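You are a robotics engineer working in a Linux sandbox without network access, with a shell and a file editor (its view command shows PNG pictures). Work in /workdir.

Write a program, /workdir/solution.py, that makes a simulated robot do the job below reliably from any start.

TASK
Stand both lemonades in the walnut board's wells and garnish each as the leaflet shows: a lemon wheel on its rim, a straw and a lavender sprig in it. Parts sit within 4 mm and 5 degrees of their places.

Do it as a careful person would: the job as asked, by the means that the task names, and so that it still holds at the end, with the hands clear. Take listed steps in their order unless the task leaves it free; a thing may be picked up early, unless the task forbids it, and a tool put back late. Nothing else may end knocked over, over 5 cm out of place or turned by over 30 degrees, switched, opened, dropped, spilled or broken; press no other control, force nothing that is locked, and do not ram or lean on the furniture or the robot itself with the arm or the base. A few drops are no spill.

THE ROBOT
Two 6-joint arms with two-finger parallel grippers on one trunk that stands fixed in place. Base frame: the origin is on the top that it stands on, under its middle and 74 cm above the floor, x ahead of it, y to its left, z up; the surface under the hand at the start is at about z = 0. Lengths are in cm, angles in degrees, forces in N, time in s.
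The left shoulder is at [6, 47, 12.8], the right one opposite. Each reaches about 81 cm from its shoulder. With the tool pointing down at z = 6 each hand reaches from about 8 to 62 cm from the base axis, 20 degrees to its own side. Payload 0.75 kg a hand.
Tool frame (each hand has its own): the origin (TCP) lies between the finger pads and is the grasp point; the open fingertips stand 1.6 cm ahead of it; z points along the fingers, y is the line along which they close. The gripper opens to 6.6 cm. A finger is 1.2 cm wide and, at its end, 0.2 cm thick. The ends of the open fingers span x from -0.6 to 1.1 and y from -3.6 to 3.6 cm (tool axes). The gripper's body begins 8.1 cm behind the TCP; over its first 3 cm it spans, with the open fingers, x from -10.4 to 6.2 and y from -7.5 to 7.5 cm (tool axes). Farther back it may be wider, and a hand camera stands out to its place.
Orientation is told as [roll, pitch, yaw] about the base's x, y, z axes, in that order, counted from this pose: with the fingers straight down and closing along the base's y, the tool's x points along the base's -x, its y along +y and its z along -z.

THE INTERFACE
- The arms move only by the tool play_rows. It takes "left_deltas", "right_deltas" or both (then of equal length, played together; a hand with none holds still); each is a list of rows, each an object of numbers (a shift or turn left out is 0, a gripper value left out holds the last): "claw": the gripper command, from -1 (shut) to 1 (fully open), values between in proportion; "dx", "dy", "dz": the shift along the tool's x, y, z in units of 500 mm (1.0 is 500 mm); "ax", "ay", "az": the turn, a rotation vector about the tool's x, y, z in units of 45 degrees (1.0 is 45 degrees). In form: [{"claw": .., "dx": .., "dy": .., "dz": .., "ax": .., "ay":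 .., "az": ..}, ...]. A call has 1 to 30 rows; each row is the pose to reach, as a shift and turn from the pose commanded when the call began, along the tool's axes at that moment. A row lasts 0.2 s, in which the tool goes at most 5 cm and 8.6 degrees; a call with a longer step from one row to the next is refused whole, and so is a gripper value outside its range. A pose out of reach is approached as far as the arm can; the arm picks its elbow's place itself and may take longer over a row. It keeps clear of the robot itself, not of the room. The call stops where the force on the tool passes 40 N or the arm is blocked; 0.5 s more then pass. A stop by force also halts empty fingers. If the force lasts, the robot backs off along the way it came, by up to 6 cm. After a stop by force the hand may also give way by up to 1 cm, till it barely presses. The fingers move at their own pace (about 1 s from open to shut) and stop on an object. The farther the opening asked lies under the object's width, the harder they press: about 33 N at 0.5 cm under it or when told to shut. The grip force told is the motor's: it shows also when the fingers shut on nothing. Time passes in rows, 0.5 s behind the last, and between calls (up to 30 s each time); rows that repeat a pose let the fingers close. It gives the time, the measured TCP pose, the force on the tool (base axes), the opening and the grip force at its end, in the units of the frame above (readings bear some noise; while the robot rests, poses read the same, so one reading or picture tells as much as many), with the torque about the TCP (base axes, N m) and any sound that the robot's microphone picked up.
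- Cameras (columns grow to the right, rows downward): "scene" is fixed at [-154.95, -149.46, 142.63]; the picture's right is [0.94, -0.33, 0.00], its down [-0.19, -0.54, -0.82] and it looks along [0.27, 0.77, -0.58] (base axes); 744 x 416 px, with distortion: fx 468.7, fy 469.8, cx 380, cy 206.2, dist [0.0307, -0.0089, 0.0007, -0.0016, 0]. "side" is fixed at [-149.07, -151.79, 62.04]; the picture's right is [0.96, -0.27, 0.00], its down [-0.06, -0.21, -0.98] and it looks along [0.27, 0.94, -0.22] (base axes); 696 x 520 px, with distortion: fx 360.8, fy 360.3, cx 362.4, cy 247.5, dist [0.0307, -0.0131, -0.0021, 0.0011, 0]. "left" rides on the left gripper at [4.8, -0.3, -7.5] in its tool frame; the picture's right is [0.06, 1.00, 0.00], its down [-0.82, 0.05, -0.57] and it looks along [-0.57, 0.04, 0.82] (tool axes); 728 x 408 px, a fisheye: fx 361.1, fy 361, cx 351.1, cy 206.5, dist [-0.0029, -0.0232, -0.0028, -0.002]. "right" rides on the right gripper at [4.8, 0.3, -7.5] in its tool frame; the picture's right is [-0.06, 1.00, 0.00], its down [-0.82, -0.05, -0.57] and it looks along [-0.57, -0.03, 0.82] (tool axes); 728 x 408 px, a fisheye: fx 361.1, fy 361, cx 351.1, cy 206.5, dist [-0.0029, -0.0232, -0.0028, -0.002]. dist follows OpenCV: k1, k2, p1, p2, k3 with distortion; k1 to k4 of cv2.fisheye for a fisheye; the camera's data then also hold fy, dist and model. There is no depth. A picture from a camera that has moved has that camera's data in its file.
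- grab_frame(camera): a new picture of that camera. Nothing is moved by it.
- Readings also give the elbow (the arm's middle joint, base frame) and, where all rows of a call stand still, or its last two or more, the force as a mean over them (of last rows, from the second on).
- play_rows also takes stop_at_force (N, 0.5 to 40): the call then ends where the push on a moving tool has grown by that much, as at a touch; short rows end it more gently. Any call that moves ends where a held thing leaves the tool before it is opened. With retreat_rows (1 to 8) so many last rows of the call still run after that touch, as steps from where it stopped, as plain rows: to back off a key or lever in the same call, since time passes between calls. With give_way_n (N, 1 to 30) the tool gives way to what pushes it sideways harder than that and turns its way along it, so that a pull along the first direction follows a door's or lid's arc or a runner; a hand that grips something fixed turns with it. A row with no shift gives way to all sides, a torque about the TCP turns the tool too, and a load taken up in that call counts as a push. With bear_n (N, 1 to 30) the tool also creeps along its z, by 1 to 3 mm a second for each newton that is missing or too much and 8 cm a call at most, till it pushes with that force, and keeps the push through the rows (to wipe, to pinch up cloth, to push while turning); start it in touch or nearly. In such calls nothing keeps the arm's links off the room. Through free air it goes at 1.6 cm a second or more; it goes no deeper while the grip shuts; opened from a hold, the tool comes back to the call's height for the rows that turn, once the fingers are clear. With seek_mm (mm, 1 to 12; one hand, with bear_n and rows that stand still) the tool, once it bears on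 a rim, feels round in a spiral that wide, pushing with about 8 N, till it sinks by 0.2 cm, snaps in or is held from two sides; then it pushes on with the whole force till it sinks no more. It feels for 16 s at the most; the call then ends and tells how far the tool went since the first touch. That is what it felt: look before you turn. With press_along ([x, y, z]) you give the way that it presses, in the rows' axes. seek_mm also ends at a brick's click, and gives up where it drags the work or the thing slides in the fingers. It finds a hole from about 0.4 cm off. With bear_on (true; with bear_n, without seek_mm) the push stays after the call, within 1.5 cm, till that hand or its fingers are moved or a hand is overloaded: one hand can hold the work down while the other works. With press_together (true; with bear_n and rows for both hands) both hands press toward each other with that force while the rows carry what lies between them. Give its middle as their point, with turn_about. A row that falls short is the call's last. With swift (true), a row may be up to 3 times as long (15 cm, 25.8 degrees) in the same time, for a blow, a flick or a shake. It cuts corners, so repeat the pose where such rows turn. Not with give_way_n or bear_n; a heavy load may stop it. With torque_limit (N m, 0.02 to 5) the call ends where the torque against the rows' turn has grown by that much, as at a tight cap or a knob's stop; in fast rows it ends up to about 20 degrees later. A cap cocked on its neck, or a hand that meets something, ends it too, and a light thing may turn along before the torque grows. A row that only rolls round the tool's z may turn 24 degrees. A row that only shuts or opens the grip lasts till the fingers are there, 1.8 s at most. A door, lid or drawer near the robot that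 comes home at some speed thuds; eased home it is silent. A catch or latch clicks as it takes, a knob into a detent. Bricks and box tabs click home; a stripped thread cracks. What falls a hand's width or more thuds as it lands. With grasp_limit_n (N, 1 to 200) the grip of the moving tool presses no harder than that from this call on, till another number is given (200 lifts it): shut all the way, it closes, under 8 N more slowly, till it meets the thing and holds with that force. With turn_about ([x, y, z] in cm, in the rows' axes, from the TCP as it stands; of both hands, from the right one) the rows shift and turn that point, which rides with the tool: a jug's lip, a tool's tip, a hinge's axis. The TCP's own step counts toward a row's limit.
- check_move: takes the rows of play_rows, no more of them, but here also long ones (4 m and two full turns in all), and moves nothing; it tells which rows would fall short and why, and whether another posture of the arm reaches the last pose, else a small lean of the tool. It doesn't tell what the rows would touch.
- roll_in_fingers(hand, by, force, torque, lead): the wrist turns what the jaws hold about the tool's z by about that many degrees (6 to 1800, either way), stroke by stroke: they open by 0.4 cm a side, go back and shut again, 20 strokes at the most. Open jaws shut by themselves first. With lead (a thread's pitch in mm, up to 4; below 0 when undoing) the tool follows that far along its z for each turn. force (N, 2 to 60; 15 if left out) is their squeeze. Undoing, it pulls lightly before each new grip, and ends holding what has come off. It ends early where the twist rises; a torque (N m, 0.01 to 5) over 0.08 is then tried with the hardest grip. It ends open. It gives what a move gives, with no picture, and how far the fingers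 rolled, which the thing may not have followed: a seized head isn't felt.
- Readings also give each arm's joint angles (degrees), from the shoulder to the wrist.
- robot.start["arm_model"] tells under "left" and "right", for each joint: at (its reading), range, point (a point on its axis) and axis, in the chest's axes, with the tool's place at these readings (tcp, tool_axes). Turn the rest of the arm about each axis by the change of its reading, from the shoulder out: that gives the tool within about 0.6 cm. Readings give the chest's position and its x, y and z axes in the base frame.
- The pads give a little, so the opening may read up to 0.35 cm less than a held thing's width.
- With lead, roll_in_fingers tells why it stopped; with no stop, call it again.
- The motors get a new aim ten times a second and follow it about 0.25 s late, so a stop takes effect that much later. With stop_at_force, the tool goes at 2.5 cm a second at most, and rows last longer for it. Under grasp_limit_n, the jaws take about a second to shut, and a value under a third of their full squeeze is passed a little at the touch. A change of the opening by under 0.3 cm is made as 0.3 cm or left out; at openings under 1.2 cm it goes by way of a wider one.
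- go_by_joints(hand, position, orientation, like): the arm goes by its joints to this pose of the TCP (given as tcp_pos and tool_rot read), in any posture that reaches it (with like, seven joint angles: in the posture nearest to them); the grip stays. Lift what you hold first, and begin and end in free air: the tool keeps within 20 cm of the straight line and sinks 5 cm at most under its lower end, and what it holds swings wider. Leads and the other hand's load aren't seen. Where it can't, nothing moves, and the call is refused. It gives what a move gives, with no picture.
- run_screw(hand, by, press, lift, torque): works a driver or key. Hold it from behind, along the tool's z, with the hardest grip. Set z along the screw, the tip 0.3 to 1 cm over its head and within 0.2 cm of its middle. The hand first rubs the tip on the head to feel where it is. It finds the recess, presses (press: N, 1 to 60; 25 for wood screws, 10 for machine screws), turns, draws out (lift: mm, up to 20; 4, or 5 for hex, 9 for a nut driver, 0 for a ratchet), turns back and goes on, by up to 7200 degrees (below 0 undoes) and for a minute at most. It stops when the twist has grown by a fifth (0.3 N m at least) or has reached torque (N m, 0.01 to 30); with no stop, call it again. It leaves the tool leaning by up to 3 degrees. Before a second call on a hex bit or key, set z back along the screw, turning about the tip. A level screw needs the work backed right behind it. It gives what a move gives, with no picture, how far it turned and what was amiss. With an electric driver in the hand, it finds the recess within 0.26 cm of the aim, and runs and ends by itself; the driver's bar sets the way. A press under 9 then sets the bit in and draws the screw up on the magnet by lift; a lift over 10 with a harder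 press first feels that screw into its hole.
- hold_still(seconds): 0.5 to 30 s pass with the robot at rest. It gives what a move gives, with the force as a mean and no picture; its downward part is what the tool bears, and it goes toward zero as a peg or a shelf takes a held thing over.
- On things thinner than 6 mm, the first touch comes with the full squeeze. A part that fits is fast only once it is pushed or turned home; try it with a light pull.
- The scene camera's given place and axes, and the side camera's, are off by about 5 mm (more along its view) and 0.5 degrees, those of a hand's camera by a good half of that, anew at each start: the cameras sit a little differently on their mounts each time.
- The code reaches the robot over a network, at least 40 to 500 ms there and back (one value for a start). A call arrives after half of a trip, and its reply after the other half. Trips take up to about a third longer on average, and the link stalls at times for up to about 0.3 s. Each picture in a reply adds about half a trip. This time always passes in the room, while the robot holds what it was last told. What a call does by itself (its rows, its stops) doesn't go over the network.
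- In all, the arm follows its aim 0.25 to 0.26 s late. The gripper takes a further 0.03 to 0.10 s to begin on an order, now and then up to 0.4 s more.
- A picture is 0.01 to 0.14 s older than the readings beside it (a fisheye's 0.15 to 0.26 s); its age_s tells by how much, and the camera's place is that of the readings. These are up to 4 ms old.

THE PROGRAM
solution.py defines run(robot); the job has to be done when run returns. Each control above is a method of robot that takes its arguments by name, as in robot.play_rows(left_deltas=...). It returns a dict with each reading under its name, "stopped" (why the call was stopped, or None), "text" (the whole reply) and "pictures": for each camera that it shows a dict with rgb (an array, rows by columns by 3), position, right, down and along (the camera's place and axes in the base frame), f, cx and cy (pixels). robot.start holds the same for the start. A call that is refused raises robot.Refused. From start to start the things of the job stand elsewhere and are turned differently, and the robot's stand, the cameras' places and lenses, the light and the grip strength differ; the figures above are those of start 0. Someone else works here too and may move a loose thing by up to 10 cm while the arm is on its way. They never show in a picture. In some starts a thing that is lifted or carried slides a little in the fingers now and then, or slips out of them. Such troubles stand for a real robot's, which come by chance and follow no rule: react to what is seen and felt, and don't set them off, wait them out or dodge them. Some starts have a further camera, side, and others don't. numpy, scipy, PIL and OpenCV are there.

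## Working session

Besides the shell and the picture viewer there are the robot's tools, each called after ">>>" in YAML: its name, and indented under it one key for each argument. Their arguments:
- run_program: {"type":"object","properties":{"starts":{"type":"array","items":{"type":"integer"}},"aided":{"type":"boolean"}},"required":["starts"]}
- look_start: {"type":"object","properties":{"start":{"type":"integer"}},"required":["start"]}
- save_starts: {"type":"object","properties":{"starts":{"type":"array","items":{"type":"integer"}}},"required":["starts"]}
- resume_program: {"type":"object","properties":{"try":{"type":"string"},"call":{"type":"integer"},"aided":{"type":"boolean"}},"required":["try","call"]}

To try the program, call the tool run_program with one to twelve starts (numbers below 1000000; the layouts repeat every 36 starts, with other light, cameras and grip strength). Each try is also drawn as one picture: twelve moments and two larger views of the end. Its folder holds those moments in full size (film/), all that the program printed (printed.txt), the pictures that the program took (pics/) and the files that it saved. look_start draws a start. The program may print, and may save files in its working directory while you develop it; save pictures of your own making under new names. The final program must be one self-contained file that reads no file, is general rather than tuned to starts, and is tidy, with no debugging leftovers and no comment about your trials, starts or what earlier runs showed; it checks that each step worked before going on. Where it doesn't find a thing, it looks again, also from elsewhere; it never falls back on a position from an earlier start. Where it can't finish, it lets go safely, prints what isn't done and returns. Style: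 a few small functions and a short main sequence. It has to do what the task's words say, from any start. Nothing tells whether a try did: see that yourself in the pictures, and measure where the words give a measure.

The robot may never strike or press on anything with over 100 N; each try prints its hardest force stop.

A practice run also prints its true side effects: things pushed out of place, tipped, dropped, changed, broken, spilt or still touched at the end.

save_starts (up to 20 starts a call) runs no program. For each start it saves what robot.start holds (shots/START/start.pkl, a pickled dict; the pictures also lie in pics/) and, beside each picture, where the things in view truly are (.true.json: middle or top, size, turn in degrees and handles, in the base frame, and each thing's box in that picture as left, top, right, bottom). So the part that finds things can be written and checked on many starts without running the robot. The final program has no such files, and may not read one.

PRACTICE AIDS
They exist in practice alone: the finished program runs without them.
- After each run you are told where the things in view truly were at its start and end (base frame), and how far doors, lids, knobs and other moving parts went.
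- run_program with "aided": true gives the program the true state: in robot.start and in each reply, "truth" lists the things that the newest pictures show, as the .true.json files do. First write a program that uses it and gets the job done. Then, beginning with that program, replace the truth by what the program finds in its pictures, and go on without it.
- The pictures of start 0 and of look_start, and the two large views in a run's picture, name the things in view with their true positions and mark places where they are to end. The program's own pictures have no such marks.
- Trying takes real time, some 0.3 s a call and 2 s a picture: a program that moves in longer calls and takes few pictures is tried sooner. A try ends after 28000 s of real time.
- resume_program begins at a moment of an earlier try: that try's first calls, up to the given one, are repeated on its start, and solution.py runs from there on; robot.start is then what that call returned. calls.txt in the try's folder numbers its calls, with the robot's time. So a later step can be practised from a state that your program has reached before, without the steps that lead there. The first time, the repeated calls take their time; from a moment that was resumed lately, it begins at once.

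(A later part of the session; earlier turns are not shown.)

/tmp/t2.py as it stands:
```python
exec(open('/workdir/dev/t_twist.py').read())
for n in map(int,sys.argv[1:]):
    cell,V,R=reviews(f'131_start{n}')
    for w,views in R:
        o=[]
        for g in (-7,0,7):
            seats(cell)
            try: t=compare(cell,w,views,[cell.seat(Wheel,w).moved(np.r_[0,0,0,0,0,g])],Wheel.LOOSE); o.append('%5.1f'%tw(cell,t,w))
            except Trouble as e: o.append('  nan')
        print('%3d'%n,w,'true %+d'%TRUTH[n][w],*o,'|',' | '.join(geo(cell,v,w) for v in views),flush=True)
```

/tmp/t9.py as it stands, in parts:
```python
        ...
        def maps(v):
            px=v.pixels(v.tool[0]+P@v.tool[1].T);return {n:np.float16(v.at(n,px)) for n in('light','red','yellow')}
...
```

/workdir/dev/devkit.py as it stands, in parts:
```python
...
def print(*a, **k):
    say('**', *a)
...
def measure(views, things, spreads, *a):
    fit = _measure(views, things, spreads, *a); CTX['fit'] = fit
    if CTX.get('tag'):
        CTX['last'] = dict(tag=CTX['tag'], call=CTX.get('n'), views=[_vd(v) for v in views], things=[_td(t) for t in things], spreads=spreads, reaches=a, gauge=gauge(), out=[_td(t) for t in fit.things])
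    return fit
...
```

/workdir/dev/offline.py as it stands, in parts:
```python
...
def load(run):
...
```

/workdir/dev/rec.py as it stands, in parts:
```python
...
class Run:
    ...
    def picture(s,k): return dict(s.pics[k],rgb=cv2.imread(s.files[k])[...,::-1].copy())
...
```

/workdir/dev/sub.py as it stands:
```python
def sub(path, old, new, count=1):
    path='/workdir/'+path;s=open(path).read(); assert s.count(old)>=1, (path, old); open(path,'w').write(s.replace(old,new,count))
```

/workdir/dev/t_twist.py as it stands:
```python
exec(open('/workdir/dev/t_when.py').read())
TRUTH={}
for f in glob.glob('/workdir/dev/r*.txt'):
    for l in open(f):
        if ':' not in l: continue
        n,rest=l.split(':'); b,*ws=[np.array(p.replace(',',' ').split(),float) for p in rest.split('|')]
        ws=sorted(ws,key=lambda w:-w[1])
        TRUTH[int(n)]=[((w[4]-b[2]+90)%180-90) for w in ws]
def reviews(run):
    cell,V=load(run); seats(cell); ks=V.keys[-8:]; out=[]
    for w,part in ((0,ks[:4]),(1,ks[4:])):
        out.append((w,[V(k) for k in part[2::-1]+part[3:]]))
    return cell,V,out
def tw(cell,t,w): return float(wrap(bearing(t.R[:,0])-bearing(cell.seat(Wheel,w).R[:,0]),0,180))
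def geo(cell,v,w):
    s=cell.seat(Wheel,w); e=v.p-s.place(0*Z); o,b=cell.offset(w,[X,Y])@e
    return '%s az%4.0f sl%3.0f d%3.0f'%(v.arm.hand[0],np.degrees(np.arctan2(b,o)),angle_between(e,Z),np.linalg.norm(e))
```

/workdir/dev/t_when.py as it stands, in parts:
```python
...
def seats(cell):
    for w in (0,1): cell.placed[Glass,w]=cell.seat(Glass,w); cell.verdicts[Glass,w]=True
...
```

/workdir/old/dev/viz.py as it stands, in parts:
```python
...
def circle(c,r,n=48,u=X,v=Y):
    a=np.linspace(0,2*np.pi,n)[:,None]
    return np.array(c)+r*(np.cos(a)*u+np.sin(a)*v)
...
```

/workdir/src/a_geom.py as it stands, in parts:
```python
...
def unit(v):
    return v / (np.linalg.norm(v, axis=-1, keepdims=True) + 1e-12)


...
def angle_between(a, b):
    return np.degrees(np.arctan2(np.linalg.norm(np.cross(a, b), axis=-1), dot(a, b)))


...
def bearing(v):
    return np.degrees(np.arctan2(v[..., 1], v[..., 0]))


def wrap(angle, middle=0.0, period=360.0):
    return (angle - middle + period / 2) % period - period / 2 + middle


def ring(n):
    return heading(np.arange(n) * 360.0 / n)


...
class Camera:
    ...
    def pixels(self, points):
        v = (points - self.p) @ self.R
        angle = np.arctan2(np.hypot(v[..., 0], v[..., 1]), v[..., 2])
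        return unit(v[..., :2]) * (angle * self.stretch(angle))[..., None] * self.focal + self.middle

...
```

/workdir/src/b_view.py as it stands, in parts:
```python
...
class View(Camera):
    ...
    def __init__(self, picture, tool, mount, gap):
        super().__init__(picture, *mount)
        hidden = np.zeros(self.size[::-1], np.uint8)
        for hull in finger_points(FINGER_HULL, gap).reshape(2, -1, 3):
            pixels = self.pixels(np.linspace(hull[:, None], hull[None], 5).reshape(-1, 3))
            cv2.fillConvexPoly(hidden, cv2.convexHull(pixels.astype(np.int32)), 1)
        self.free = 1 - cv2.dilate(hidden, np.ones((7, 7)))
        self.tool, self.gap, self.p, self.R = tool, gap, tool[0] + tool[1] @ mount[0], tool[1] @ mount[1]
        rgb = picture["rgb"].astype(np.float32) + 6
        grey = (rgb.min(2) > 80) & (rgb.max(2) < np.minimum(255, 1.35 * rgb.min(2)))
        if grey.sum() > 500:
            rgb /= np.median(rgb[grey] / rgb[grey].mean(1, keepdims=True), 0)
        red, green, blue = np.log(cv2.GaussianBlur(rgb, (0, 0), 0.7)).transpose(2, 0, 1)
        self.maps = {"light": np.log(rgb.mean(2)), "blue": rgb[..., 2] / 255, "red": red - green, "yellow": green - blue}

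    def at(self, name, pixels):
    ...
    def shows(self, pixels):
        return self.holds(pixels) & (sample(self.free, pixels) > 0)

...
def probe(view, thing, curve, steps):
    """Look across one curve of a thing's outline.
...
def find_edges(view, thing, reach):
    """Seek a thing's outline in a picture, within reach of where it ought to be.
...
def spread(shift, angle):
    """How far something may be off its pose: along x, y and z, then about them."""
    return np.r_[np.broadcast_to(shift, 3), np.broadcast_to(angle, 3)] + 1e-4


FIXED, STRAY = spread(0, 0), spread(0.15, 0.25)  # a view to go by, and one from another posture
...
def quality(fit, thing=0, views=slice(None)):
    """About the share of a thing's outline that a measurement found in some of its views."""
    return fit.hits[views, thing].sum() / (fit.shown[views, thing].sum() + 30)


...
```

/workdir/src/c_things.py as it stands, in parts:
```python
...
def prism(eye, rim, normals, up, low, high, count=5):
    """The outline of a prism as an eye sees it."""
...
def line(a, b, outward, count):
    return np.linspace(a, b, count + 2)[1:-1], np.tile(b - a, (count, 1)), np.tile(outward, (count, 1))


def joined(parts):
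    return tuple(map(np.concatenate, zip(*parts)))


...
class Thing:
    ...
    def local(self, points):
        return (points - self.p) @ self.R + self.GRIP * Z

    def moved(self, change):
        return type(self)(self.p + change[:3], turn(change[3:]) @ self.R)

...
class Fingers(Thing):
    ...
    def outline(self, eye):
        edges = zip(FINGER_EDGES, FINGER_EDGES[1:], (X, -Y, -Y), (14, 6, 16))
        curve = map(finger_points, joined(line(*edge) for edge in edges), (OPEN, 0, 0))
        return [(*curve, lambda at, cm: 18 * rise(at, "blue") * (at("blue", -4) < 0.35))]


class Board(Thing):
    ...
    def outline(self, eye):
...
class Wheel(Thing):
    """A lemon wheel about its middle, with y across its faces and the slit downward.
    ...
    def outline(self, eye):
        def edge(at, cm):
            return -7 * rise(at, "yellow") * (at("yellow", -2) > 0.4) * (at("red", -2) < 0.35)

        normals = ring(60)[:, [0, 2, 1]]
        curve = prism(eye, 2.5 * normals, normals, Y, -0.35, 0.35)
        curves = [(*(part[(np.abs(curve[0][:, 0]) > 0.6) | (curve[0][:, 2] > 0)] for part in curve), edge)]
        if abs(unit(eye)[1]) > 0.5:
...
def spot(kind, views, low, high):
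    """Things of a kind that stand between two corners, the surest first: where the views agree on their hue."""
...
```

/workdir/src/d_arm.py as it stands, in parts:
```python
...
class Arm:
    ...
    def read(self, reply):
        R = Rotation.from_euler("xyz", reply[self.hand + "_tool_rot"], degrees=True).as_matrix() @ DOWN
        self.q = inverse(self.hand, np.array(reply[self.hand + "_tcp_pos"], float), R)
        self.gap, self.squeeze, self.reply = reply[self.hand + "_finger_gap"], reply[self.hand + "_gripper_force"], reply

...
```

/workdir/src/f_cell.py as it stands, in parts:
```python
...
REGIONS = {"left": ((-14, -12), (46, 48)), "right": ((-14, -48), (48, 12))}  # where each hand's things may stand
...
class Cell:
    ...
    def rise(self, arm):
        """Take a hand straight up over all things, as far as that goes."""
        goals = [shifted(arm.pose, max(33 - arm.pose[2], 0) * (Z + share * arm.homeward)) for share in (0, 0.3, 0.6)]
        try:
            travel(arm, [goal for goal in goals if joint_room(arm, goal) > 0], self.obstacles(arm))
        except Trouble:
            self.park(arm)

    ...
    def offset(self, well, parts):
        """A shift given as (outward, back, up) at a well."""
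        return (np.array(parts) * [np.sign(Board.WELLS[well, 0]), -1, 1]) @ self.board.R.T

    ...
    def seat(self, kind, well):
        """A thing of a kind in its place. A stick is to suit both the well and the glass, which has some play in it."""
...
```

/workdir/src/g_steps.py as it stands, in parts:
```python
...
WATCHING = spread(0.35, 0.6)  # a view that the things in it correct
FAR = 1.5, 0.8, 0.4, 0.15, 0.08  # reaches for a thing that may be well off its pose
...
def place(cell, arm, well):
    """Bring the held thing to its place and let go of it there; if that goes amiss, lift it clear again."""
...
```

```bash
cd /workdir; cat >> dev/t_twist.py <<'E'
def fitall(cell,w,views,guess,prior=Wheel.LOOSE):
    others=[cell.board,cell.placed[Glass,w]]; sp=[FIXED,spread((0.2,0.2,0.05),0)]
    fits=[measure(views,[guess]+others,[WATCHING]*len(views)+[prior]+sp,r) for r in (FAR,FAR[2:])]
    return max(fits,key=lambda f:f.hits.sum())
def tile(v,t,size=400,half=3.6,label='',reach=0.12,draw=True):
    c=v.pixels(t.place(0*Z)[None])[0]; h=361*half/np.linalg.norm(v.p-t.p); k=size/(2*h)
    M=np.array([[k,0,size/2-k*c[0]],[0,k,size/2-k*c[1]]])
    im=cv2.warpAffine(v.picture['rgb'][...,::-1].copy(),M,(size,size),flags=cv2.INTER_CUBIC)
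    if draw:
        steps=np.linspace(-1,1,49)*2.5
        parts=[probe(v,t,cu,steps) for cu in t.outline(t.local(v.p))]; normals=np.concatenate([p[2] for p in parts])
        pts,sl,gaps,cu=find_edges(v,t,reach)
        for q,nn,g in zip(v.pixels(pts),normals,gaps):
            cv2.circle(im,tuple(int(x) for x in M@np.r_[q,1]+.5),1,(255,0,0),-1)
            if not np.isnan(g): cv2.circle(im,tuple(int(x) for x in M@np.r_[q+g*nn,1]+.5),2,(0,0,255),1)
    up=np.diff(v.pixels(t.place(np.array([0*Z,Z]))),axis=0)[0]
    im=cv2.warpAffine(im,cv2.getRotationMatrix2D((size/2,size/2),np.degrees(np.arctan2(up[0],-up[1])),1),(size,size))
    cv2.putText(im,label,(4,16),0,0.5,(0,255,255),2); return im
E
cat > /tmp/t3.py <<'E'
exec(open('/workdir/dev/t_twist.py').read())
rows=[]
for a in sys.argv[1:]:
    n,w=map(int,a.split(':')); cell,V,R=reviews(f'131_start{n}'); views=R[w][1]
    f=fitall(cell,w,views,cell.seat(Wheel,w)); print(n,w,TRUTH[n][w],tw(cell,f.things[0],w),np.sqrt(np.diag(f.covariance))[24:30],f.hits[:,0],f.shown[:,0])
    rows.append(np.hstack([tile(v,f.things[0],label=f'{n}:{w} '+geo(cell,v,w)) for v in f.views]))
cv2.imwrite('/tmp/v.png',np.vstack(rows))
E
python3 /tmp/t3.py 98:0 87:1 125:0
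```

```text
98 0 1.0 -3.848997150774821 [0.04 0.05 0.04 0.67 0.56 0.59] [39 66 13 29] [79 79 41 50]
87 1 -1.0 3.064139053495836 [0.04 0.05 0.05 0.69 0.58 0.81] [12 47 32  0] [65 75 65  0]
125 0 -1.0 -4.728815080673925 [0.04 0.04 0.03 0.7  0.62 0.81] [21 64 12  0] [65 79 65  0]
```

View /tmp/v.png

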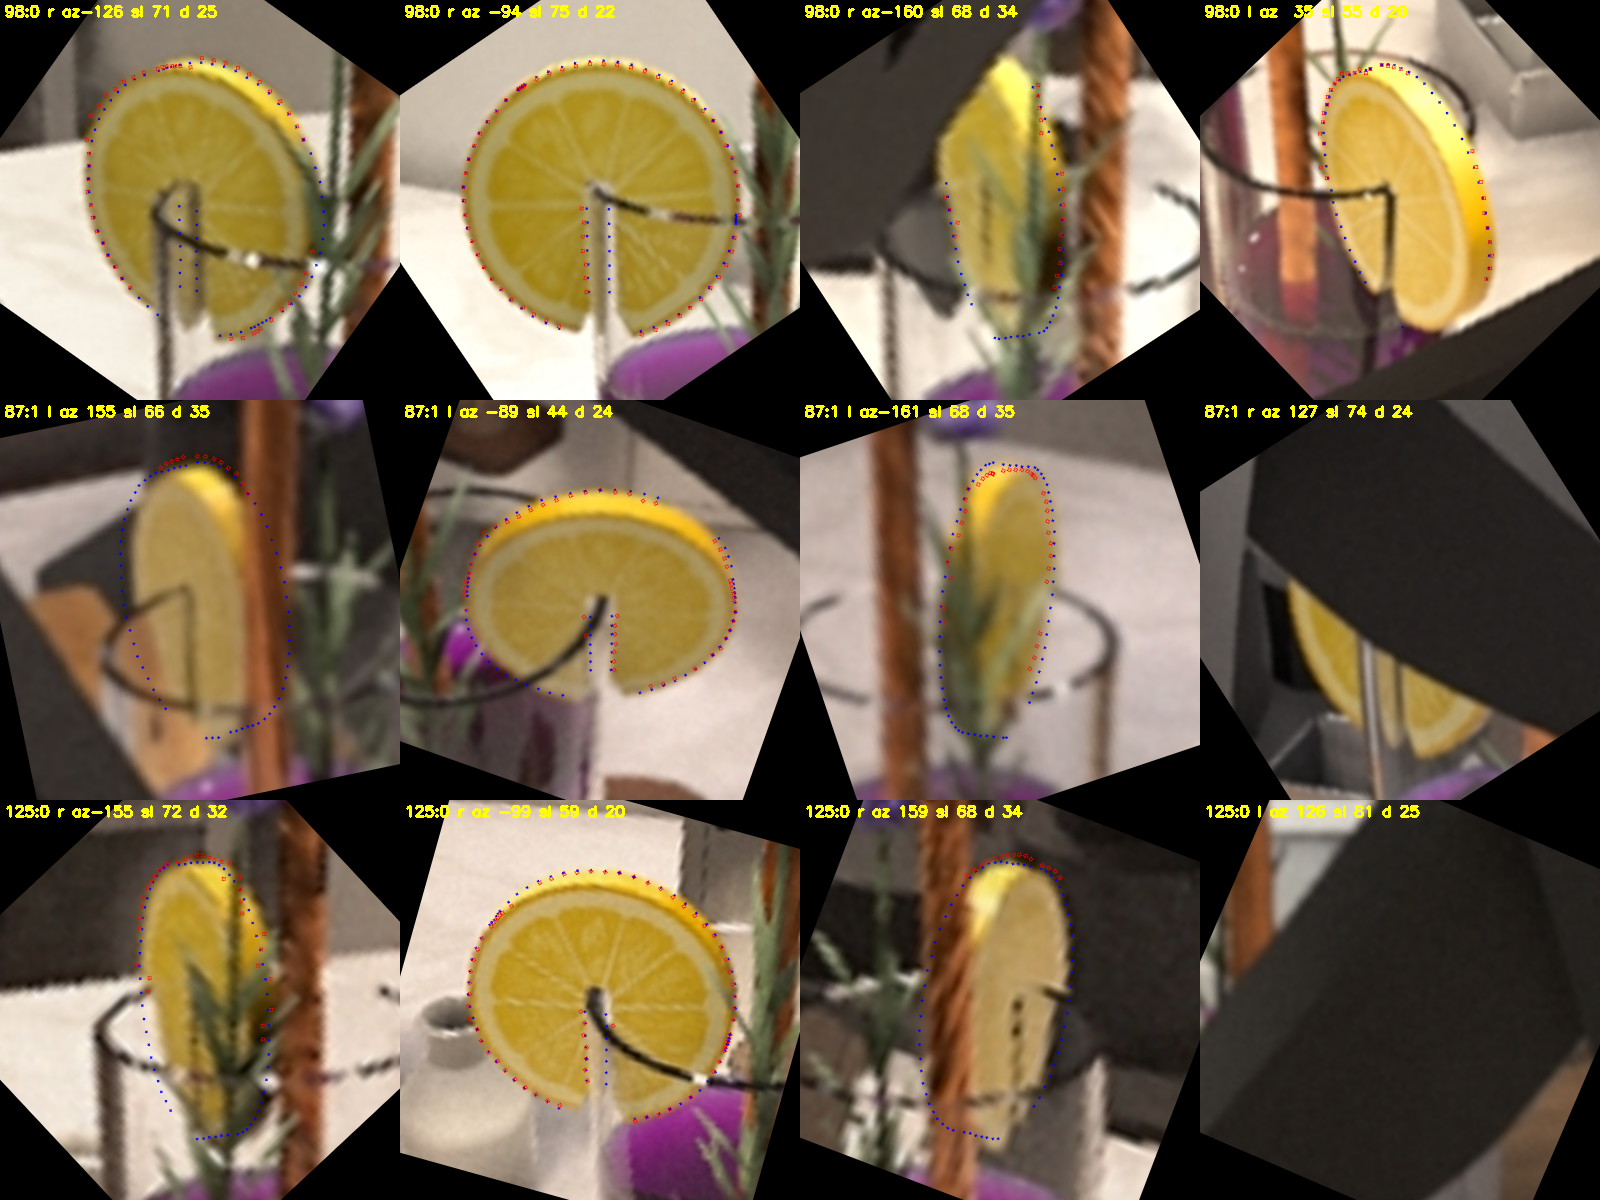

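```bash
cd /workdir; cat > /tmp/t4.py <<'E'
exec(open('/workdir/dev/t_twist.py').read())
# collect views of finished wheels, aligned to board and glass
for n in map(int,sys.argv[1:]):
    cell,V=load(f'131_start{n}'); seats(cell); out=[]
    ks=V.keys[-95:] if n not in (80,91) else V.keys[-45:]
    for k in ks:
        v=V(k)
        for w in (0,1):
            s=cell.seat(Wheel,w); pts=s.place(2.5*ring(12)[:,[0,2,1]]); px=v.pixels(pts)
            if v.shows(px).mean()<0.9 or np.linalg.norm(v.p-s.p)>38: continue
            if v.at('lemon',v.pixels(s.place(np.array([[1.2,0,1],[-1.2,0,1],[1.5,0,-.5],[0,0,1.8]])))).mean()<0.2: continue
            f=measure([v],[cell.board,cell.placed[Glass,w]],[WATCHING,FIXED,spread((0.2,0.2,0.05),0)])
            u=f.views[0]; out.append((k,w,u.p,u.R,u.tool,f.things[1].p,quality(f,0),quality(f,1)))
    pickle.dump(out,open(f'/tmp/wv_{n}.pkl','wb')); print(n,len(out),flush=True)
E
export OMP_NUM_THREADS=1 OPENBLAS_NUM_THREADS=1
time (python3 /tmp/t4.py 73 77 79 80 87 91 & python3 /tmp/t4.py 92 97 98 124 125 129; wait); sed -n 1,172p src/a_geom.py | grep -n "def \|^class "
```

```text
73 72
92 67
77 64
97 65
79 54
98 70
80 28
124 66
87 56
91 33
125 66
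129 56
32:class Trouble(Exception):
36:class Missing(Trouble):
40:class Slipped(Trouble):
43:    def __init__(self, arm, thing):
50:def unit(v):
54:def dot(a, b):
58:def turn(vector):
63:def turned_by(R):
67:def about(axis, angle):
73:def swing(a, b):
78:def angle_between(a, b):
82:def heading(angle):
86:def bearing(v):
90:def wrap(angle, middle=0.0, period=360.0):
94:def ring(n):
98:def axes_of(pose):
103:def pose_of(hand, p, R):
108:def shifted(poses, by):
112:def backed(poses, distance):
117:def shoulder(hand):
121:def forward(hand, q):
132:def inverse(hand, p, R):
147:class Camera:
150:    def __init__(self, picture, p, R):
156:    def stretch(self, angle):
159:    def pixels(self, points):
164:    def rays(self, pixels):
171:    def holds(self, pixels, margin=3):
real	0m56.807s
user	1m30.366s
sys	0m2.188s
```

```bash
cd /workdir; cat >> dev/t_twist.py <<'E'
def wviews(n):
    cell,V=load(f'131_start{n}'); seats(cell); out=[]
    for k,w,p,R,tool,gp,q0,q1 in pickle.load(open(f'/tmp/wv_{n}.pkl','rb')):
        v=V(k); v.p,v.R,v.tool=p,R,tool
        rgb=v.picture['rgb'].astype(np.float32)+6
        grey=(rgb.min(2)>80)&(rgb.max(2)<np.minimum(255,1.35*rgb.min(2)))
        if grey.sum()>500: rgb/=np.median(rgb[grey]/rgb[grey].mean(1,keepdims=True),0)
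        r,g,b=rgb.transpose(2,0,1)/255
        v.maps['zest']=cv2.GaussianBlur(g-b-0.8*np.abs(r-1.1*g),(0,0),0.7)
        e=v.p-cell.seat(Wheel,w).place(0*Z); o,bk=cell.offset(w,[X,Y])@e
        v.w,v.az,v.sl,v.d,v.q=w,np.degrees(np.arctan2(bk,o)),angle_between(e,Z),np.linalg.norm(e),(q0,q1); out.append(v)
    return cell,out
class W2(Wheel):
    T,RAD=0.35,2.5
    def outline(self, eye):
        def edge(at, cm):
            inside=at("zest",-2.5)
            return -30 * rise(at, "zest") * (inside > 0.12) * (at("zest",3)<0.6*inside)
        normals = ring(60)[:, [0, 2, 1]]
        curve = prism(eye, self.RAD * normals, normals, Y, -self.T, self.T)
        return [(*(part[(np.abs(curve[0][:, 0]) > 0.6) | (curve[0][:, 2] > 0)] for part in curve), edge)]
E
cat > /tmp/t5.py <<'E'
exec(open('/workdir/dev/t_twist.py').read())
res=[]
for n in map(int,sys.argv[2:]):
    cell,vs=wviews(n)
    for v in vs:
        s=cell.seat(Wheel,v.w); row=[n,v.w,v.k,v.az,v.sl,v.d,TRUTH[n][v.w]]
        for K in (Wheel,W2):
            fits=[measure([v],[K(s.p,s.R).moved(np.r_[0,0,0,0,0,g])],[FIXED,spread(0.25,(0.8,0.8,8))],(0.6,0.3,0.15,0.08)) for g in (-5,5)]
            f=max(fits,key=lambda f:f.hits.sum())
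            row+=[tw(cell,f.things[0],v.w),np.sqrt(f.covariance[11,11]),f.hits.sum()/max(f.shown.sum(),1)]
        res.append(row)
np.save(sys.argv[1],res)
E
export OMP_NUM_THREADS=1 OPENBLAS_NUM_THREADS=1
time (python3 /tmp/t5.py /tmp/ra.npy 73 77 79 80 87 91 & python3 /tmp/t5.py /tmp/rb.npy 92 97 98 124 125 129; wait)
cat > /tmp/t6.py <<'E'
import numpy as np
r=np.vstack([np.load('/tmp/ra.npy'),np.load('/tmp/rb.npy')])
sg=np.where(r[:,1]==0,1,-1)  # mirror the right well
for lo in range(-180,180,20):
    m=(r[:,3]>=lo)&(r[:,3]<lo+20)
    if m.sum()==0: continue
    s='az %4d..%4d n%3d sl%3.0f d%3.0f'%(lo,lo+20,m.sum(),np.median(r[m,4]),np.median(r[m,5]))
    for c in range(7,r.shape[1],3):
        e=((r[:,c]-r[:,6])*sg)[m]; s+=' | med %5.1f mad %4.1f sig %3.1f hit %.2f'%(np.median(e),1.48*np.median(np.abs(e-np.median(e))),np.median(r[m,c+1]),np.median(r[m,c+2]))
    print(s)
E
python3 /tmp/t6.py
```

```text
az -180..-160 n 98 sl 64 d 31 | med  -4.4 mad  2.3 sig 0.9 hit 0.55 | med  -2.6 mad  1.3 sig 0.9 hit 0.62
az -160..-140 n102 sl 71 d 30 | med  -5.2 mad  2.9 sig 0.9 hit 0.57 | med  -2.2 mad  1.1 sig 0.9 hit 0.66
az -140..-120 n 45 sl 72 d 28 | med  -4.7 mad  1.7 sig 1.2 hit 0.62 | med  -3.0 mad  1.3 sig 1.2 hit 0.78
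az -120..-100 n 22 sl 66 d 24 | med  -4.3 mad  2.6 sig 1.6 hit 0.79 | med  -2.9 mad  1.6 sig 1.6 hit 0.93
az -100.. -80 n 22 sl 67 d 23 | med  -1.3 mad  3.9 sig 1.9 hit 0.86 | med  -2.8 mad  3.0 sig 2.2 hit 0.96
az  -80.. -60 n 10 sl 75 d 21 | med  -3.3 mad  2.6 sig 1.5 hit 0.67 | med   1.6 mad  1.5 sig 1.4 hit 0.97
az  -60.. -40 n 25 sl 64 d 20 | med  -0.9 mad  1.6 sig 0.8 hit 0.65 | med   0.7 mad  0.7 sig 0.8 hit 0.98
az  -40.. -20 n 22 sl 61 d 21 | med   1.9 mad  2.0 sig 0.7 hit 0.67 | med   1.1 mad  0.9 sig 0.6 hit 0.95
az  -20..   0 n 11 sl 67 d 21 | med   2.4 mad  3.5 sig 0.7 hit 0.62 | med   1.2 mad  1.2 sig 0.6 hit 0.85
az    0..  20 n 29 sl 68 d 24 | med  -2.4 mad  2.4 sig 0.7 hit 0.63 | med  -1.1 mad  0.8 sig 0.6 hit 0.91
az   20..  40 n 32 sl 59 d 22 | med  -3.5 mad  2.9 sig 0.8 hit 0.60 | med  -1.6 mad  1.8 sig 0.7 hit 0.98
az   40..  60 n 40 sl 57 d 22 | med  -2.9 mad  2.3 sig 0.9 hit 0.61 | med  -1.6 mad  0.9 sig 0.8 hit 0.98
az   60..  80 n 12 sl 70 d 22 | med   2.8 mad  3.0 sig 1.7 hit 0.71 | med  -1.3 mad  0.8 sig 1.5 hit 0.98
az   80.. 100 n 24 sl 72 d 22 | med   0.2 mad  5.7 sig 2.2 hit 0.82 | med   2.2 mad  2.0 sig 2.6 hit 0.98
az  100.. 120 n 66 sl 70 d 22 | med   2.1 mad  3.4 sig 1.6 hit 0.73 | med   2.3 mad  1.5 sig 1.5 hit 0.88
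az  120.. 140 n 45 sl 73 d 26 | med   2.0 mad  1.4 sig 1.2 hit 0.57 | med   2.2 mad  1.2 sig 1.2 hit 0.77
az  140.. 160 n 72 sl 70 d 32 | med  -0.1 mad  4.6 sig 1.5 hit 0.38 | med   3.9 mad  3.7 sig 1.2 hit 0.52
az  160.. 180 n 20 sl 71 d 33 | med  -0.8 mad  2.3 sig 1.2 hit 0.40 | med   0.5 mad  3.1 sig 1.1 hit 0.49
real	0m58.631s
user	1m38.360s
sys	0m2.349s
```

```bash
cd /workdir; python3 - <<'E'
import json
d=json.load(open('/workdir/shots/73/pics/000_scene.true.json'))
for t in (d if isinstance(d,list) else d.get('things',d)):
    s=json.dumps(t)
    if 'wheel' in s: print(s[:500])
E
cat > /tmp/t5.py <<'E'
exec(open('/workdir/dev/t_twist.py').read())
res=[]
Ks=[type('K',(W2,),dict(T=T,RAD=RAD)) for T,RAD in ((0.4,2.5),(0.44,2.5),(0.4,2.45),(0.4,2.55))]
for n in map(int,sys.argv[2:]):
    cell,vs=wviews(n)
    for v in vs:
        s=cell.seat(Wheel,v.w); row=[n,v.w,v.k,v.az,v.sl,v.d,TRUTH[n][v.w]]
        for K in Ks:
            f=measure([v],[K(s.p,s.R)],[FIXED,spread(0.25,(0.8,0.8,8))],(0.6,0.3,0.15,0.08))
            row+=[tw(cell,f.things[0],v.w),np.sqrt(f.covariance[11,11]),f.hits.sum()/max(f.shown.sum(),1)]
        res.append(row)
np.save(sys.argv[1],res)
E
export OMP_NUM_THREADS=1 OPENBLAS_NUM_THREADS=1
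time (python3 /tmp/t5.py /tmp/ra.npy 73 77 79 80 87 91 & python3 /tmp/t5.py /tmp/rb.npy 92 97 98 124 125 129; wait); python3 /tmp/t6.py
```

```text
{"name": "slit lemon wheel", "centre": [7.3, -26.2, 3.2], "size": [5.0, 0.7, 4.9], "yaw": -4.0, "tilt": 0, "foot_top_z": [0.8, 5.7], "box": [625, 201, 634, 211]}
{"name": "slit lemon wheel", "centre": [6.9, -31.8, 3.2], "size": [5.0, 0.7, 4.9], "yaw": -4.0, "tilt": 0, "foot_top_z": [0.8, 5.7], "box": [634, 207, 644, 217]}
az -180..-160 n 98 sl 64 d 31 | med  -3.8 mad  1.3 sig 0.9 hit 0.56 | med  -4.6 mad  1.4 sig 1.0 hit 0.52 | med  -3.6 mad  1.4 sig 0.9 hit 0.56 | med  -3.7 mad  1.3 sig 0.9 hit 0.54
az -160..-140 n102 sl 71 d 30 | med  -3.6 mad  1.0 sig 0.9 hit 0.63 | med  -4.6 mad  1.3 sig 0.9 hit 0.60 | med  -3.0 mad  1.2 sig 1.0 hit 0.63 | med  -3.7 mad  1.2 sig 0.9 hit 0.64
az -140..-120 n 45 sl 72 d 28 | med  -3.9 mad  1.3 sig 1.2 hit 0.77 | med  -5.0 mad  1.1 sig 1.2 hit 0.75 | med  -2.9 mad  1.2 sig 1.4 hit 0.72 | med  -4.6 mad  1.4 sig 1.1 hit 0.78
az -120..-100 n 22 sl 66 d 24 | med  -4.3 mad  1.1 sig 1.6 hit 0.92 | med  -5.0 mad  1.3 sig 1.6 hit 0.91 | med  -2.7 mad  1.3 sig 1.8 hit 0.89 | med  -4.8 mad  1.5 sig 1.5 hit 0.92
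az -100.. -80 n 22 sl 67 d 23 | med  -2.9 mad  2.6 sig 2.3 hit 0.97 | med  -2.8 mad  3.4 sig 2.3 hit 0.97 | med  -2.5 mad  2.0 sig 2.4 hit 0.97 | med  -2.9 mad  2.8 sig 2.2 hit 0.97
az  -80.. -60 n 10 sl 75 d 21 | med   2.7 mad  1.3 sig 1.4 hit 0.96 | med   3.8 mad  1.4 sig 1.4 hit 0.93 | med   2.3 mad  1.2 sig 1.5 hit 0.96 | med   3.1 mad  1.7 sig 1.4 hit 0.93
az  -60.. -40 n 25 sl 64 d 20 | med   1.9 mad  0.9 sig 0.8 hit 0.95 | med   2.9 mad  1.0 sig 0.8 hit 0.95 | med   1.7 mad  0.8 sig 0.8 hit 0.95 | med   1.8 mad  0.8 sig 0.8 hit 0.97
az  -40.. -20 n 22 sl 61 d 21 | med   2.2 mad  0.6 sig 0.6 hit 0.92 | med   3.0 mad  0.7 sig 0.6 hit 0.85 | med   2.1 mad  0.8 sig 0.6 hit 0.89 | med   2.1 mad  0.9 sig 0.6 hit 0.92
az  -20..   0 n 11 sl 67 d 21 | med   1.9 mad  1.0 sig 0.6 hit 0.77 | med   3.1 mad  1.2 sig 0.6 hit 0.66 | med   1.9 mad  1.7 sig 0.6 hit 0.72 | med   1.8 mad  1.1 sig 0.6 hit 0.74
az    0..  20 n 29 sl 68 d 24 | med  -2.0 mad  0.8 sig 0.6 hit 0.86 | med  -2.8 mad  1.1 sig 0.6 hit 0.82 | med  -2.1 mad  0.9 sig 0.6 hit 0.83 | med  -2.0 mad  0.8 sig 0.6 hit 0.86
az   20..  40 n 32 sl 59 d 22 | med  -2.3 mad  1.7 sig 0.7 hit 0.92 | med  -3.2 mad  1.7 sig 0.7 hit 0.88 | med  -2.4 mad  1.8 sig 0.7 hit 0.91 | med  -2.6 mad  1.6 sig 0.7 hit 0.95
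az   40..  60 n 40 sl 57 d 22 | med  -2.8 mad  0.8 sig 0.9 hit 0.96 | med  -3.7 mad  0.8 sig 0.9 hit 0.94 | med  -2.6 mad  0.7 sig 0.9 hit 0.94 | med  -2.8 mad  0.9 sig 0.8 hit 0.95
az   60..  80 n 12 sl 70 d 22 | med  -3.3 mad  1.2 sig 1.5 hit 0.98 | med  -4.2 mad  1.0 sig 1.5 hit 0.98 | med  -2.7 mad  1.3 sig 1.5 hit 0.98 | med  -3.4 mad  1.3 sig 1.4 hit 0.98
az   80.. 100 n 24 sl 72 d 22 | med   1.7 mad  1.3 sig 2.5 hit 0.97 | med   2.0 mad  2.1 sig 2.6 hit 0.98 | med   1.5 mad  1.6 sig 2.8 hit 0.91 | med   2.6 mad  2.4 sig 2.5 hit 0.98
az  100.. 120 n 66 sl 70 d 22 | med   3.5 mad  1.4 sig 1.5 hit 0.85 | med   4.7 mad  1.4 sig 1.6 hit 0.85 | med   1.4 mad  1.3 sig 1.7 hit 0.80 | med   4.6 mad  1.2 sig 1.4 hit 0.89
az  120.. 140 n 45 sl 73 d 26 | med   3.4 mad  1.1 sig 1.2 hit 0.75 | med   4.2 mad  0.7 sig 1.2 hit 0.74 | med   2.3 mad  0.9 sig 1.3 hit 0.74 | med   4.3 mad  1.1 sig 1.1 hit 0.78
az  140.. 160 n 72 sl 70 d 32 | med   4.1 mad  2.4 sig 1.3 hit 0.48 | med   5.4 mad  2.8 sig 1.3 hit 0.47 | med   3.6 mad  2.7 sig 1.4 hit 0.48 | med   4.9 mad  2.8 sig 1.3 hit 0.49
az  160.. 180 n 20 sl 71 d 33 | med   1.3 mad  3.2 sig 1.2 hit 0.47 | med   2.4 mad  2.4 sig 1.2 hit 0.39 | med   0.8 mad  2.5 sig 1.2 hit 0.47 | med   1.4 mad  2.7 sig 1.1 hit 0.45
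real	0m58.314s
user	1m36.113s
sys	0m2.488s
```

```bash
cd /workdir; sed -i 's/((0.4,2.5),(0.44,2.5),(0.4,2.45),(0.4,2.55))/((0.3,2.5),(0.27,2.5),(0.3,2.46),(0.27,2.47))/' /tmp/t5.py
export OMP_NUM_THREADS=1 OPENBLAS_NUM_THREADS=1
time (python3 /tmp/t5.py /tmp/ra.npy 73 77 79 80 87 91 & python3 /tmp/t5.py /tmp/rb.npy 92 97 98 124 125 129; wait); python3 /tmp/t6.py
```

```text
az -180..-160 n 98 sl 64 d 31 | med  -2.0 mad  1.3 sig 0.8 hit 0.58 | med  -1.4 mad  1.6 sig 0.8 hit 0.58 | med  -1.9 mad  1.5 sig 0.9 hit 0.60 | med  -1.3 mad  1.5 sig 0.8 hit 0.60
az -160..-140 n102 sl 71 d 30 | med  -1.1 mad  1.3 sig 0.9 hit 0.66 | med  -0.4 mad  1.4 sig 0.9 hit 0.66 | med  -0.7 mad  1.6 sig 0.9 hit 0.63 | med  -0.1 mad  1.7 sig 0.9 hit 0.62
az -140..-120 n 45 sl 72 d 28 | med  -1.9 mad  1.3 sig 1.1 hit 0.78 | med  -1.2 mad  1.4 sig 1.1 hit 0.80 | med  -0.9 mad  1.3 sig 1.3 hit 0.74 | med  -0.5 mad  1.6 sig 1.2 hit 0.75
az -120..-100 n 22 sl 66 d 24 | med  -1.3 mad  1.6 sig 1.7 hit 0.92 | med   0.0 mad  1.2 sig 1.7 hit 0.90 | med  -0.4 mad  1.5 sig 1.8 hit 0.88 | med   0.2 mad  1.3 sig 1.8 hit 0.88
az -100.. -80 n 22 sl 67 d 23 | med  -2.5 mad  0.8 sig 2.1 hit 0.95 | med  -2.0 mad  1.2 sig 2.1 hit 0.95 | med  -2.1 mad  1.0 sig 2.2 hit 0.95 | med  -2.0 mad  1.4 sig 2.2 hit 0.95
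az  -80.. -60 n 10 sl 75 d 21 | med   0.3 mad  1.2 sig 1.3 hit 0.97 | med  -0.5 mad  1.0 sig 1.3 hit 0.97 | med   0.1 mad  1.0 sig 1.4 hit 0.97 | med  -0.5 mad  1.2 sig 1.4 hit 0.97
az  -60.. -40 n 25 sl 64 d 20 | med  -0.3 mad  0.7 sig 0.8 hit 0.98 | med  -0.8 mad  0.6 sig 0.8 hit 0.98 | med  -0.2 mad  0.7 sig 0.8 hit 0.98 | med  -0.8 mad  0.7 sig 0.8 hit 0.97
az  -40.. -20 n 22 sl 61 d 21 | med   0.1 mad  0.7 sig 0.6 hit 0.95 | med  -0.5 mad  0.6 sig 0.6 hit 0.95 | med   0.1 mad  0.5 sig 0.6 hit 0.95 | med  -0.3 mad  0.7 sig 0.6 hit 0.95
az  -20..   0 n 11 sl 67 d 21 | med   0.3 mad  0.9 sig 0.6 hit 0.88 | med   0.2 mad  0.8 sig 0.6 hit 0.88 | med   0.4 mad  1.0 sig 0.6 hit 0.88 | med   0.2 mad  0.7 sig 0.6 hit 0.88
az    0..  20 n 29 sl 68 d 24 | med  -0.4 mad  0.7 sig 0.6 hit 0.94 | med   0.3 mad  0.7 sig 0.6 hit 0.95 | med  -0.6 mad  0.7 sig 0.6 hit 0.92 | med   0.1 mad  0.7 sig 0.6 hit 0.92
az   20..  40 n 32 sl 59 d 22 | med  -0.5 mad  1.4 sig 0.6 hit 0.98 | med   0.2 mad  1.4 sig 0.7 hit 0.97 | med  -0.6 mad  1.4 sig 0.7 hit 0.98 | med   0.1 mad  1.3 sig 0.7 hit 0.97
az   40..  60 n 40 sl 57 d 22 | med  -0.6 mad  0.7 sig 0.8 hit 0.98 | med  -0.1 mad  0.7 sig 0.8 hit 0.98 | med  -0.7 mad  0.7 sig 0.8 hit 0.98 | med  -0.2 mad  0.6 sig 0.8 hit 0.98
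az   60..  80 n 12 sl 70 d 22 | med  -0.8 mad  0.7 sig 1.4 hit 0.98 | med  -0.2 mad  0.4 sig 1.4 hit 0.98 | med  -0.4 mad  0.7 sig 1.4 hit 0.98 | med   0.0 mad  0.5 sig 1.4 hit 0.98
az   80.. 100 n 24 sl 72 d 22 | med   1.7 mad  1.9 sig 2.6 hit 0.95 | med   1.7 mad  1.4 sig 2.6 hit 0.95 | med   1.6 mad  0.8 sig 2.8 hit 0.93 | med   1.3 mad  1.3 sig 2.9 hit 0.93
az  100.. 120 n 66 sl 70 d 22 | med   0.9 mad  1.2 sig 1.5 hit 0.87 | med   0.1 mad  1.2 sig 1.6 hit 0.86 | med  -0.3 mad  1.3 sig 1.7 hit 0.82 | med  -0.7 mad  1.2 sig 1.7 hit 0.83
az  120.. 140 n 45 sl 73 d 26 | med   1.0 mad  1.1 sig 1.2 hit 0.74 | med   0.4 mad  1.2 sig 1.2 hit 0.75 | med   0.1 mad  1.4 sig 1.3 hit 0.72 | med  -0.3 mad  1.4 sig 1.3 hit 0.74
az  140.. 160 n 72 sl 70 d 32 | med   2.2 mad  3.7 sig 1.3 hit 0.48 | med   1.0 mad  3.6 sig 1.3 hit 0.48 | med   1.6 mad  3.6 sig 1.4 hit 0.46 | med   0.7 mad  3.8 sig 1.3 hit 0.47
az  160.. 180 n 20 sl 71 d 33 | med  -0.7 mad  2.6 sig 1.1 hit 0.48 | med   0.3 mad  2.9 sig 1.1 hit 0.48 | med  -0.3 mad  2.9 sig 1.1 hit 0.50 | med  -0.5 mad  2.5 sig 1.1 hit 0.50
real	0m59.197s
user	1m37.203s
sys	0m1.991s
```

```bash
cd /workdir; python3 - <<'E'
exec(open('dev/sub.py').read())
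sub('src/b_view.py','''        self.maps = {"light": np.log(rgb.mean(2)), "blue": rgb[..., 2] / 255, "red": red - green, "yellow": green - blue}
''','''        zest = cv2.GaussianBlur(rgb[..., 1] - rgb[..., 2] - 0.8 * np.abs(rgb[..., 0] - 1.1 * rgb[..., 1]), (0, 0), 0.7)
        self.maps = {"light": np.log(rgb.mean(2)), "blue": rgb[..., 2] / 255, "red": red - green, "yellow": green - blue,
                     "zest": zest / 255}
''')
sub('src/c_things.py','''            return -7 * rise(at, "yellow") * (at("yellow", -2) > 0.4) * (at("red", -2) < 0.35)

        normals = ring(60)[:, [0, 2, 1]]
        curve = prism(eye, 2.5 * normals, normals, Y, -0.35, 0.35)
''','''            return -30 * rise(at, "zest") * (at("zest", -2.5) > np.maximum(0.12, at("zest", 3) / 0.6))

        normals = ring(60)[:, [0, 2, 1]]
        curve = prism(eye, 2.48 * normals, normals, Y, -0.28, 0.28)  # its rounded edges make it look slimmer
''')
E
export OMP_NUM_THREADS=1 OPENBLAS_NUM_THREADS=1
time (python3 /tmp/t2.py 73 77 79 80 87 91 > /tmp/a.txt & python3 /tmp/t2.py 92 97 98 124 125 129 > /tmp/b.txt; wait); cat /tmp/a.txt /tmp/b.txt
```

```text
 73 0 true +0   0.9   1.1   1.6 | r az 160 sl 73 d 32 | r az 124 sl 78 d 24 | r az-125 sl 75 d 26 | l az  52 sl 57 d 22
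 73 1 true -1  -0.3   0.2   0.5 | l az 156 sl 68 d 35 | l az-160 sl 73 d 32 | l az 116 sl 74 d 25 | r az  44 sl 57 d 18
 77 0 true +2   0.2   1.5   2.1 | r az 165 sl 71 d 34 | r az 116 sl 72 d 22 | r az-133 sl 76 d 28 | l az  42 sl 53 d 24
 77 1 true +1  -0.5  -0.1   0.3 | l az 105 sl 64 d 23 | l az-116 sl 65 d 25 | l az 132 sl 71 d 31 | r az  31 sl 54 d 19
 79 0 true -1  -0.4  -0.2   0.9 | r az 165 sl 67 d 35 | r az-148 sl 71 d 26 | r az 128 sl 76 d 25 | l az  44 sl 53 d 20
 79 1 true +0  -0.5  -0.4  -0.2 | l az 160 sl 70 d 35 | l az 123 sl 78 d 23 | l az-159 sl 68 d 35 | r az  33 sl 49 d 21
 80 0 true +0  -0.4   0.1   0.8 | r az-123 sl 71 d 27 | r az -92 sl 67 d 20 | r az-164 sl 67 d 35 | l az 126 sl 62 d 25
 80 1 true +7   6.4   6.5   6.8 | r az-124 sl 74 d 26 | r az  -9 sl 78 d 20 | r az -78 sl 74 d 20 | l az 105 sl 57 d 22
 87 0 true +1   0.5   0.6   0.6 | l az -29 sl 64 d 18 | l az  18 sl 78 d 19 | l az -71 sl 59 d 21 | r az 100 sl 71 d 20
 87 1 true -1  -0.9  -0.7  -0.3 | l az 154 sl 67 d 35 | l az -88 sl 43 d 24 | l az-160 sl 68 d 35 | r az 127 sl 75 d 24
 91 0 true +1   1.2   1.3   1.6 | l az -62 sl 77 d 22 | l az  80 sl 68 d 18 | l az  -8 sl 78 d 17 | r az-122 sl 66 d 25
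 91 1 true +0  -0.6  -0.0   0.3 | l az-163 sl 76 d 32 | l az  91 sl 81 d 17 | l az 123 sl 76 d 24 | r az-105 sl 63 d 22
 92 0 true -1  -1.7  -1.5  -1.3 | l az  48 sl 74 d 18 | l az  11 sl 82 d 15 | l az -64 sl 80 d 20 | r az  99 sl 72 d 24
 92 1 true -1  -1.3  -1.1  -0.8 | l az -91 sl 39 d 26 | l az-140 sl 66 d 30 | l az 154 sl 68 d 35 | r az 123 sl 74 d 27
 97 0 true +0  -0.9  -0.1   0.3 | r az-152 sl 73 d 31 | r az-103 sl 69 d 26 | r az 161 sl 71 d 35 | l az -45 sl 55 d 22
 97 1 true +0   0.0   0.2   0.4 | l az 110 sl 48 d 25 | l az 154 sl 69 d 33 | l az-128 sl 74 d 26 | r az -60 sl 60 d 19
 98 0 true +1   0.2   0.4   0.7 | r az-127 sl 71 d 25 | r az -95 sl 75 d 21 | r az-160 sl 69 d 33 | l az  36 sl 54 d 20
 98 1 true +1  -0.3   0.2   0.6 | l az 156 sl 73 d 33 | l az-165 sl 69 d 36 | l az 118 sl 70 d 25 | r az -99 sl 68 d 21
124 0 true +2   1.2   1.4   1.6 | r az-102 sl 67 d 20 | r az-155 sl 75 d 31 | r az 124 sl 72 d 27 | l az -27 sl 54 d 21
124 1 true -1  -1.8  -1.5  -0.6 | l az 156 sl 69 d 31 | l az 117 sl 61 d 24 | l az-167 sl 70 d 36 | r az-128 sl 71 d 24
125 0 true -1  -1.6  -0.8  -0.0 | r az-156 sl 72 d 32 | r az-100 sl 59 d 20 | r az 159 sl 69 d 34 | l az 126 sl 81 d 24
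125 1 true -1  -2.8  -2.6   0.2 | r az -90 sl 65 d 25 | r az  43 sl 80 d 19 | r az -25 sl 77 d 17 | l az 101 sl 79 d 20
129 0 true +0  -0.8  -0.6  -0.4 | r az 159 sl 68 d 36 | r az-149 sl 70 d 32 | r az 121 sl 79 d 22 | l az  39 sl 50 d 19
129 1 true +1  -0.5  -0.3   0.0 | l az 151 sl 72 d 30 | l az 120 sl 77 d 22 | l az-167 sl 72 d 32 | r az  43 sl 53 d 22
real	0m18.100s
user	0m33.107s
sys	0m0.318s
```

```bash
cd /workdir; cat >> dev/t_twist.py <<'E'
class Old(Wheel):
    def outline(self, eye):
        def edge(at, cm):
            return -7 * rise(at, "yellow") * (at("yellow", -2) > 0.4) * (at("red", -2) < 0.35)
        normals = ring(60)[:, [0, 2, 1]]
        curve = prism(eye, 2.5 * normals, normals, Y, -0.35, 0.35)
        curves = [(*(part[(np.abs(curve[0][:, 0]) > 0.6) | (curve[0][:, 2] > 0)] for part in curve), edge)]
        if abs(unit(eye)[1]) > 0.5:
            face = 0.35 * np.sign(eye[1]) * Y
            slit = joined(line(face + [0.2 * s, 0, -1.9], face + [0.2 * s, 0, 0.2], -s * X, 7) for s in (1, -1))
            curves.append((*slit, edge))
        return curves
def truth(n,word):
    d=json.load(open(f'/workdir/shots/{n}/pics/000_scene.true.json'))
    return [t for t in (d if isinstance(d,list) else d.get('things',d)) if word in t['name']]
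E
cat > /tmp/t7.py <<'E'
exec(open('/workdir/dev/t_twist.py').read())
for run in sys.argv[1:]:
    n=int(run.split('start')[1]); cell,V=load(run); views=[V(k) for k in V.keys[:24]]
    T=truth(n,'wheel'); print(n,'true',[(t['centre'][:2],t['yaw']) for t in T])
    for K in (Old,Wheel):
        o=[]
        for f in spot(K,views,*REGIONS['right']):
            t=f.things[0]; c=t.place(0*Z); i=np.argmin([np.linalg.norm(c[:2]-x['centre'][:2]) for x in T]) if T else None
            o.append('q%.2f '%quality(f)+(str(c-T[i]['centre'])+' %+.1f'%wrap(bearing(t.R[:,0])-T[i]['yaw'],0,180) if T else str(c)))
        print('   ',K.__name__[:3],' | '.join(o),flush=True)
E
export OMP_NUM_THREADS=1 OPENBLAS_NUM_THREADS=1
time (python3 /tmp/t7.py 131_start{73,77,79,80,87,91} > /tmp/a.txt & python3 /tmp/t7.py 131_start{92,97,98,124,125,129} > /tmp/b.txt; wait); cat /tmp/a.txt /tmp/b.txt
```

```text
73 true [([7.3, -26.2], -4.0), ([6.9, -31.8], -4.0)]
    Old q0.47 [-0.17 -0.34  0.08] -0.8 | q0.45 [-0.14 -0.47 -0.01] -0.4
    Whe q0.71 [-0.14 -0.31  0.07] +0.0 | q0.63 [-0.12 -0.27  0.  ] -0.1
77 true [([5.9, -21.8], 5.0), ([6.3, -27.4], 5.0)]
    Old q0.52 [ 0.36 -0.22 -0.25] +0.1 | q0.42 [ 0.48 -0.14 -0.12] -1.1
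    Whe q0.66 [ 0.54 -0.12  0.04] -1.0 | q0.58 [ 0.47 -0.2  -0.02] -0.8
79 true [([14.5, -26.0], 17.0), ([16.2, -31.3], 17.0)]
    Old q0.58 [-0.15 -0.5   0.03] -1.1 | q0.44 [-0.02 -0.33 -0.02] -0.7
    Whe q0.76 [-0.13 -0.38  0.03] -0.7 | q0.60 [ 0.02 -0.23 -0.02] -1.0
80 true [([9.9, -24.8], -30.0), ([7.1, -29.6], -30.0)]
    Old q0.56 [ 0.54 -0.11  0.16] -2.7 | q0.56 [0.42 0.03 0.08] -0.4 | q0.27 [-0.33  1.42  0.77] -19.5
    Whe q0.76 [0.49 0.   0.14] -0.5 | q0.68 [0.51 0.03 0.18] +0.2 | q0.63 [0.36 0.15 0.24] +0.0
87 true [([-0.7, -28.0], 30.0), ([2.1, -32.8], 30.0)]
    Old q0.48 [-0.24 -0.15 -0.15] -0.6 | q0.45 [-0.22 -0.27  0.  ] -0.2
    Whe q0.59 [-0.24 -0.12  0.2 ] -0.3 | q0.56 [-0.21 -0.23  0.14] +0.1
91 true [([9.9, -22.2], 3.0), ([10.1, -27.8], 3.0)]
    Old q0.46 [0.3  0.15 0.17] -0.7 | q0.46 [0.24 0.08 0.04] +0.6
    Whe q0.68 [0.35 0.18 0.2 ] -0.7 | q0.63 [0.29 0.11 0.14] -0.5
92 true [([-0.1, -23.3], -5.0), ([-0.6, -28.9], -5.0)]
    Old q0.51 [-0.08 -0.17 -0.06] -3.0 | q0.47 [-0.09 -0.14 -0.07] -0.6
    Whe q0.67 [-0.1  -0.07  0.24] -1.6 | q0.60 [-0.03 -0.08  0.22] -0.5
97 true [([3.0, -20.6], -19.0), ([1.2, -25.9], -19.0)]
    Old q0.60 [ 0.29 -0.17  0.04] -0.3 | q0.50 [ 0.28 -0.17  0.12] +0.6
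    Whe q0.70 [ 0.35 -0.08  0.08] +0.0 | q0.68 [ 0.32 -0.13  0.03] -0.2
98 true [([6.8, -23.1], 12.0), ([8.0, -28.6], 12.0)]
    Old q0.52 [0.63 0.05 0.08] +0.3 | q0.39 [ 0.6  -0.04  0.25] +2.5
    Whe q0.76 [0.67 0.09 0.25] +0.8 | q0.61 [0.57 0.07 0.2 ] +0.6
124 true [([5.1, -23.0], -20.0), ([3.1, -28.2], -20.0)]
    Old q0.64 [ 0.41 -0.34 -0.02] -0.8 | q0.60 [ 0.5  -0.44  0.01] -4.8 | q0.23 [0.05 2.01 0.4 ] +72.9
    Whe q0.78 [ 0.43 -0.23  0.03] +0.2 | q0.78 [ 0.43 -0.22  0.05] +0.1 | q0.73 [ 0.58 -0.34  0.04] +0.3
125 true [([8.5, -17.3], -18.0), ([6.8, -22.6], -18.0)]
    Old q0.56 [-0.29 -0.23 -0.07] -0.2 | q0.51 [-0.3  -0.21 -0.05] +1.1
    Whe q0.74 [-0.3  -0.17  0.12] +0.4 | q0.71 [-0.34 -0.16  0.06] +0.4
129 true [([8.1, -19.1], 3.0), ([8.3, -24.7], 3.0)]
    Old q0.55 [-0.7  -0.22 -0.05] +0.3 | q0.51 [-0.58 -0.17 -0.1 ] +0.4
    Whe q0.71 [-0.66 -0.12  0.08] -0.7 | q0.69 [-0.58 -0.18  0.04] -0.3
real	0m21.386s
user	0m40.379s
sys	0m0.508s
```

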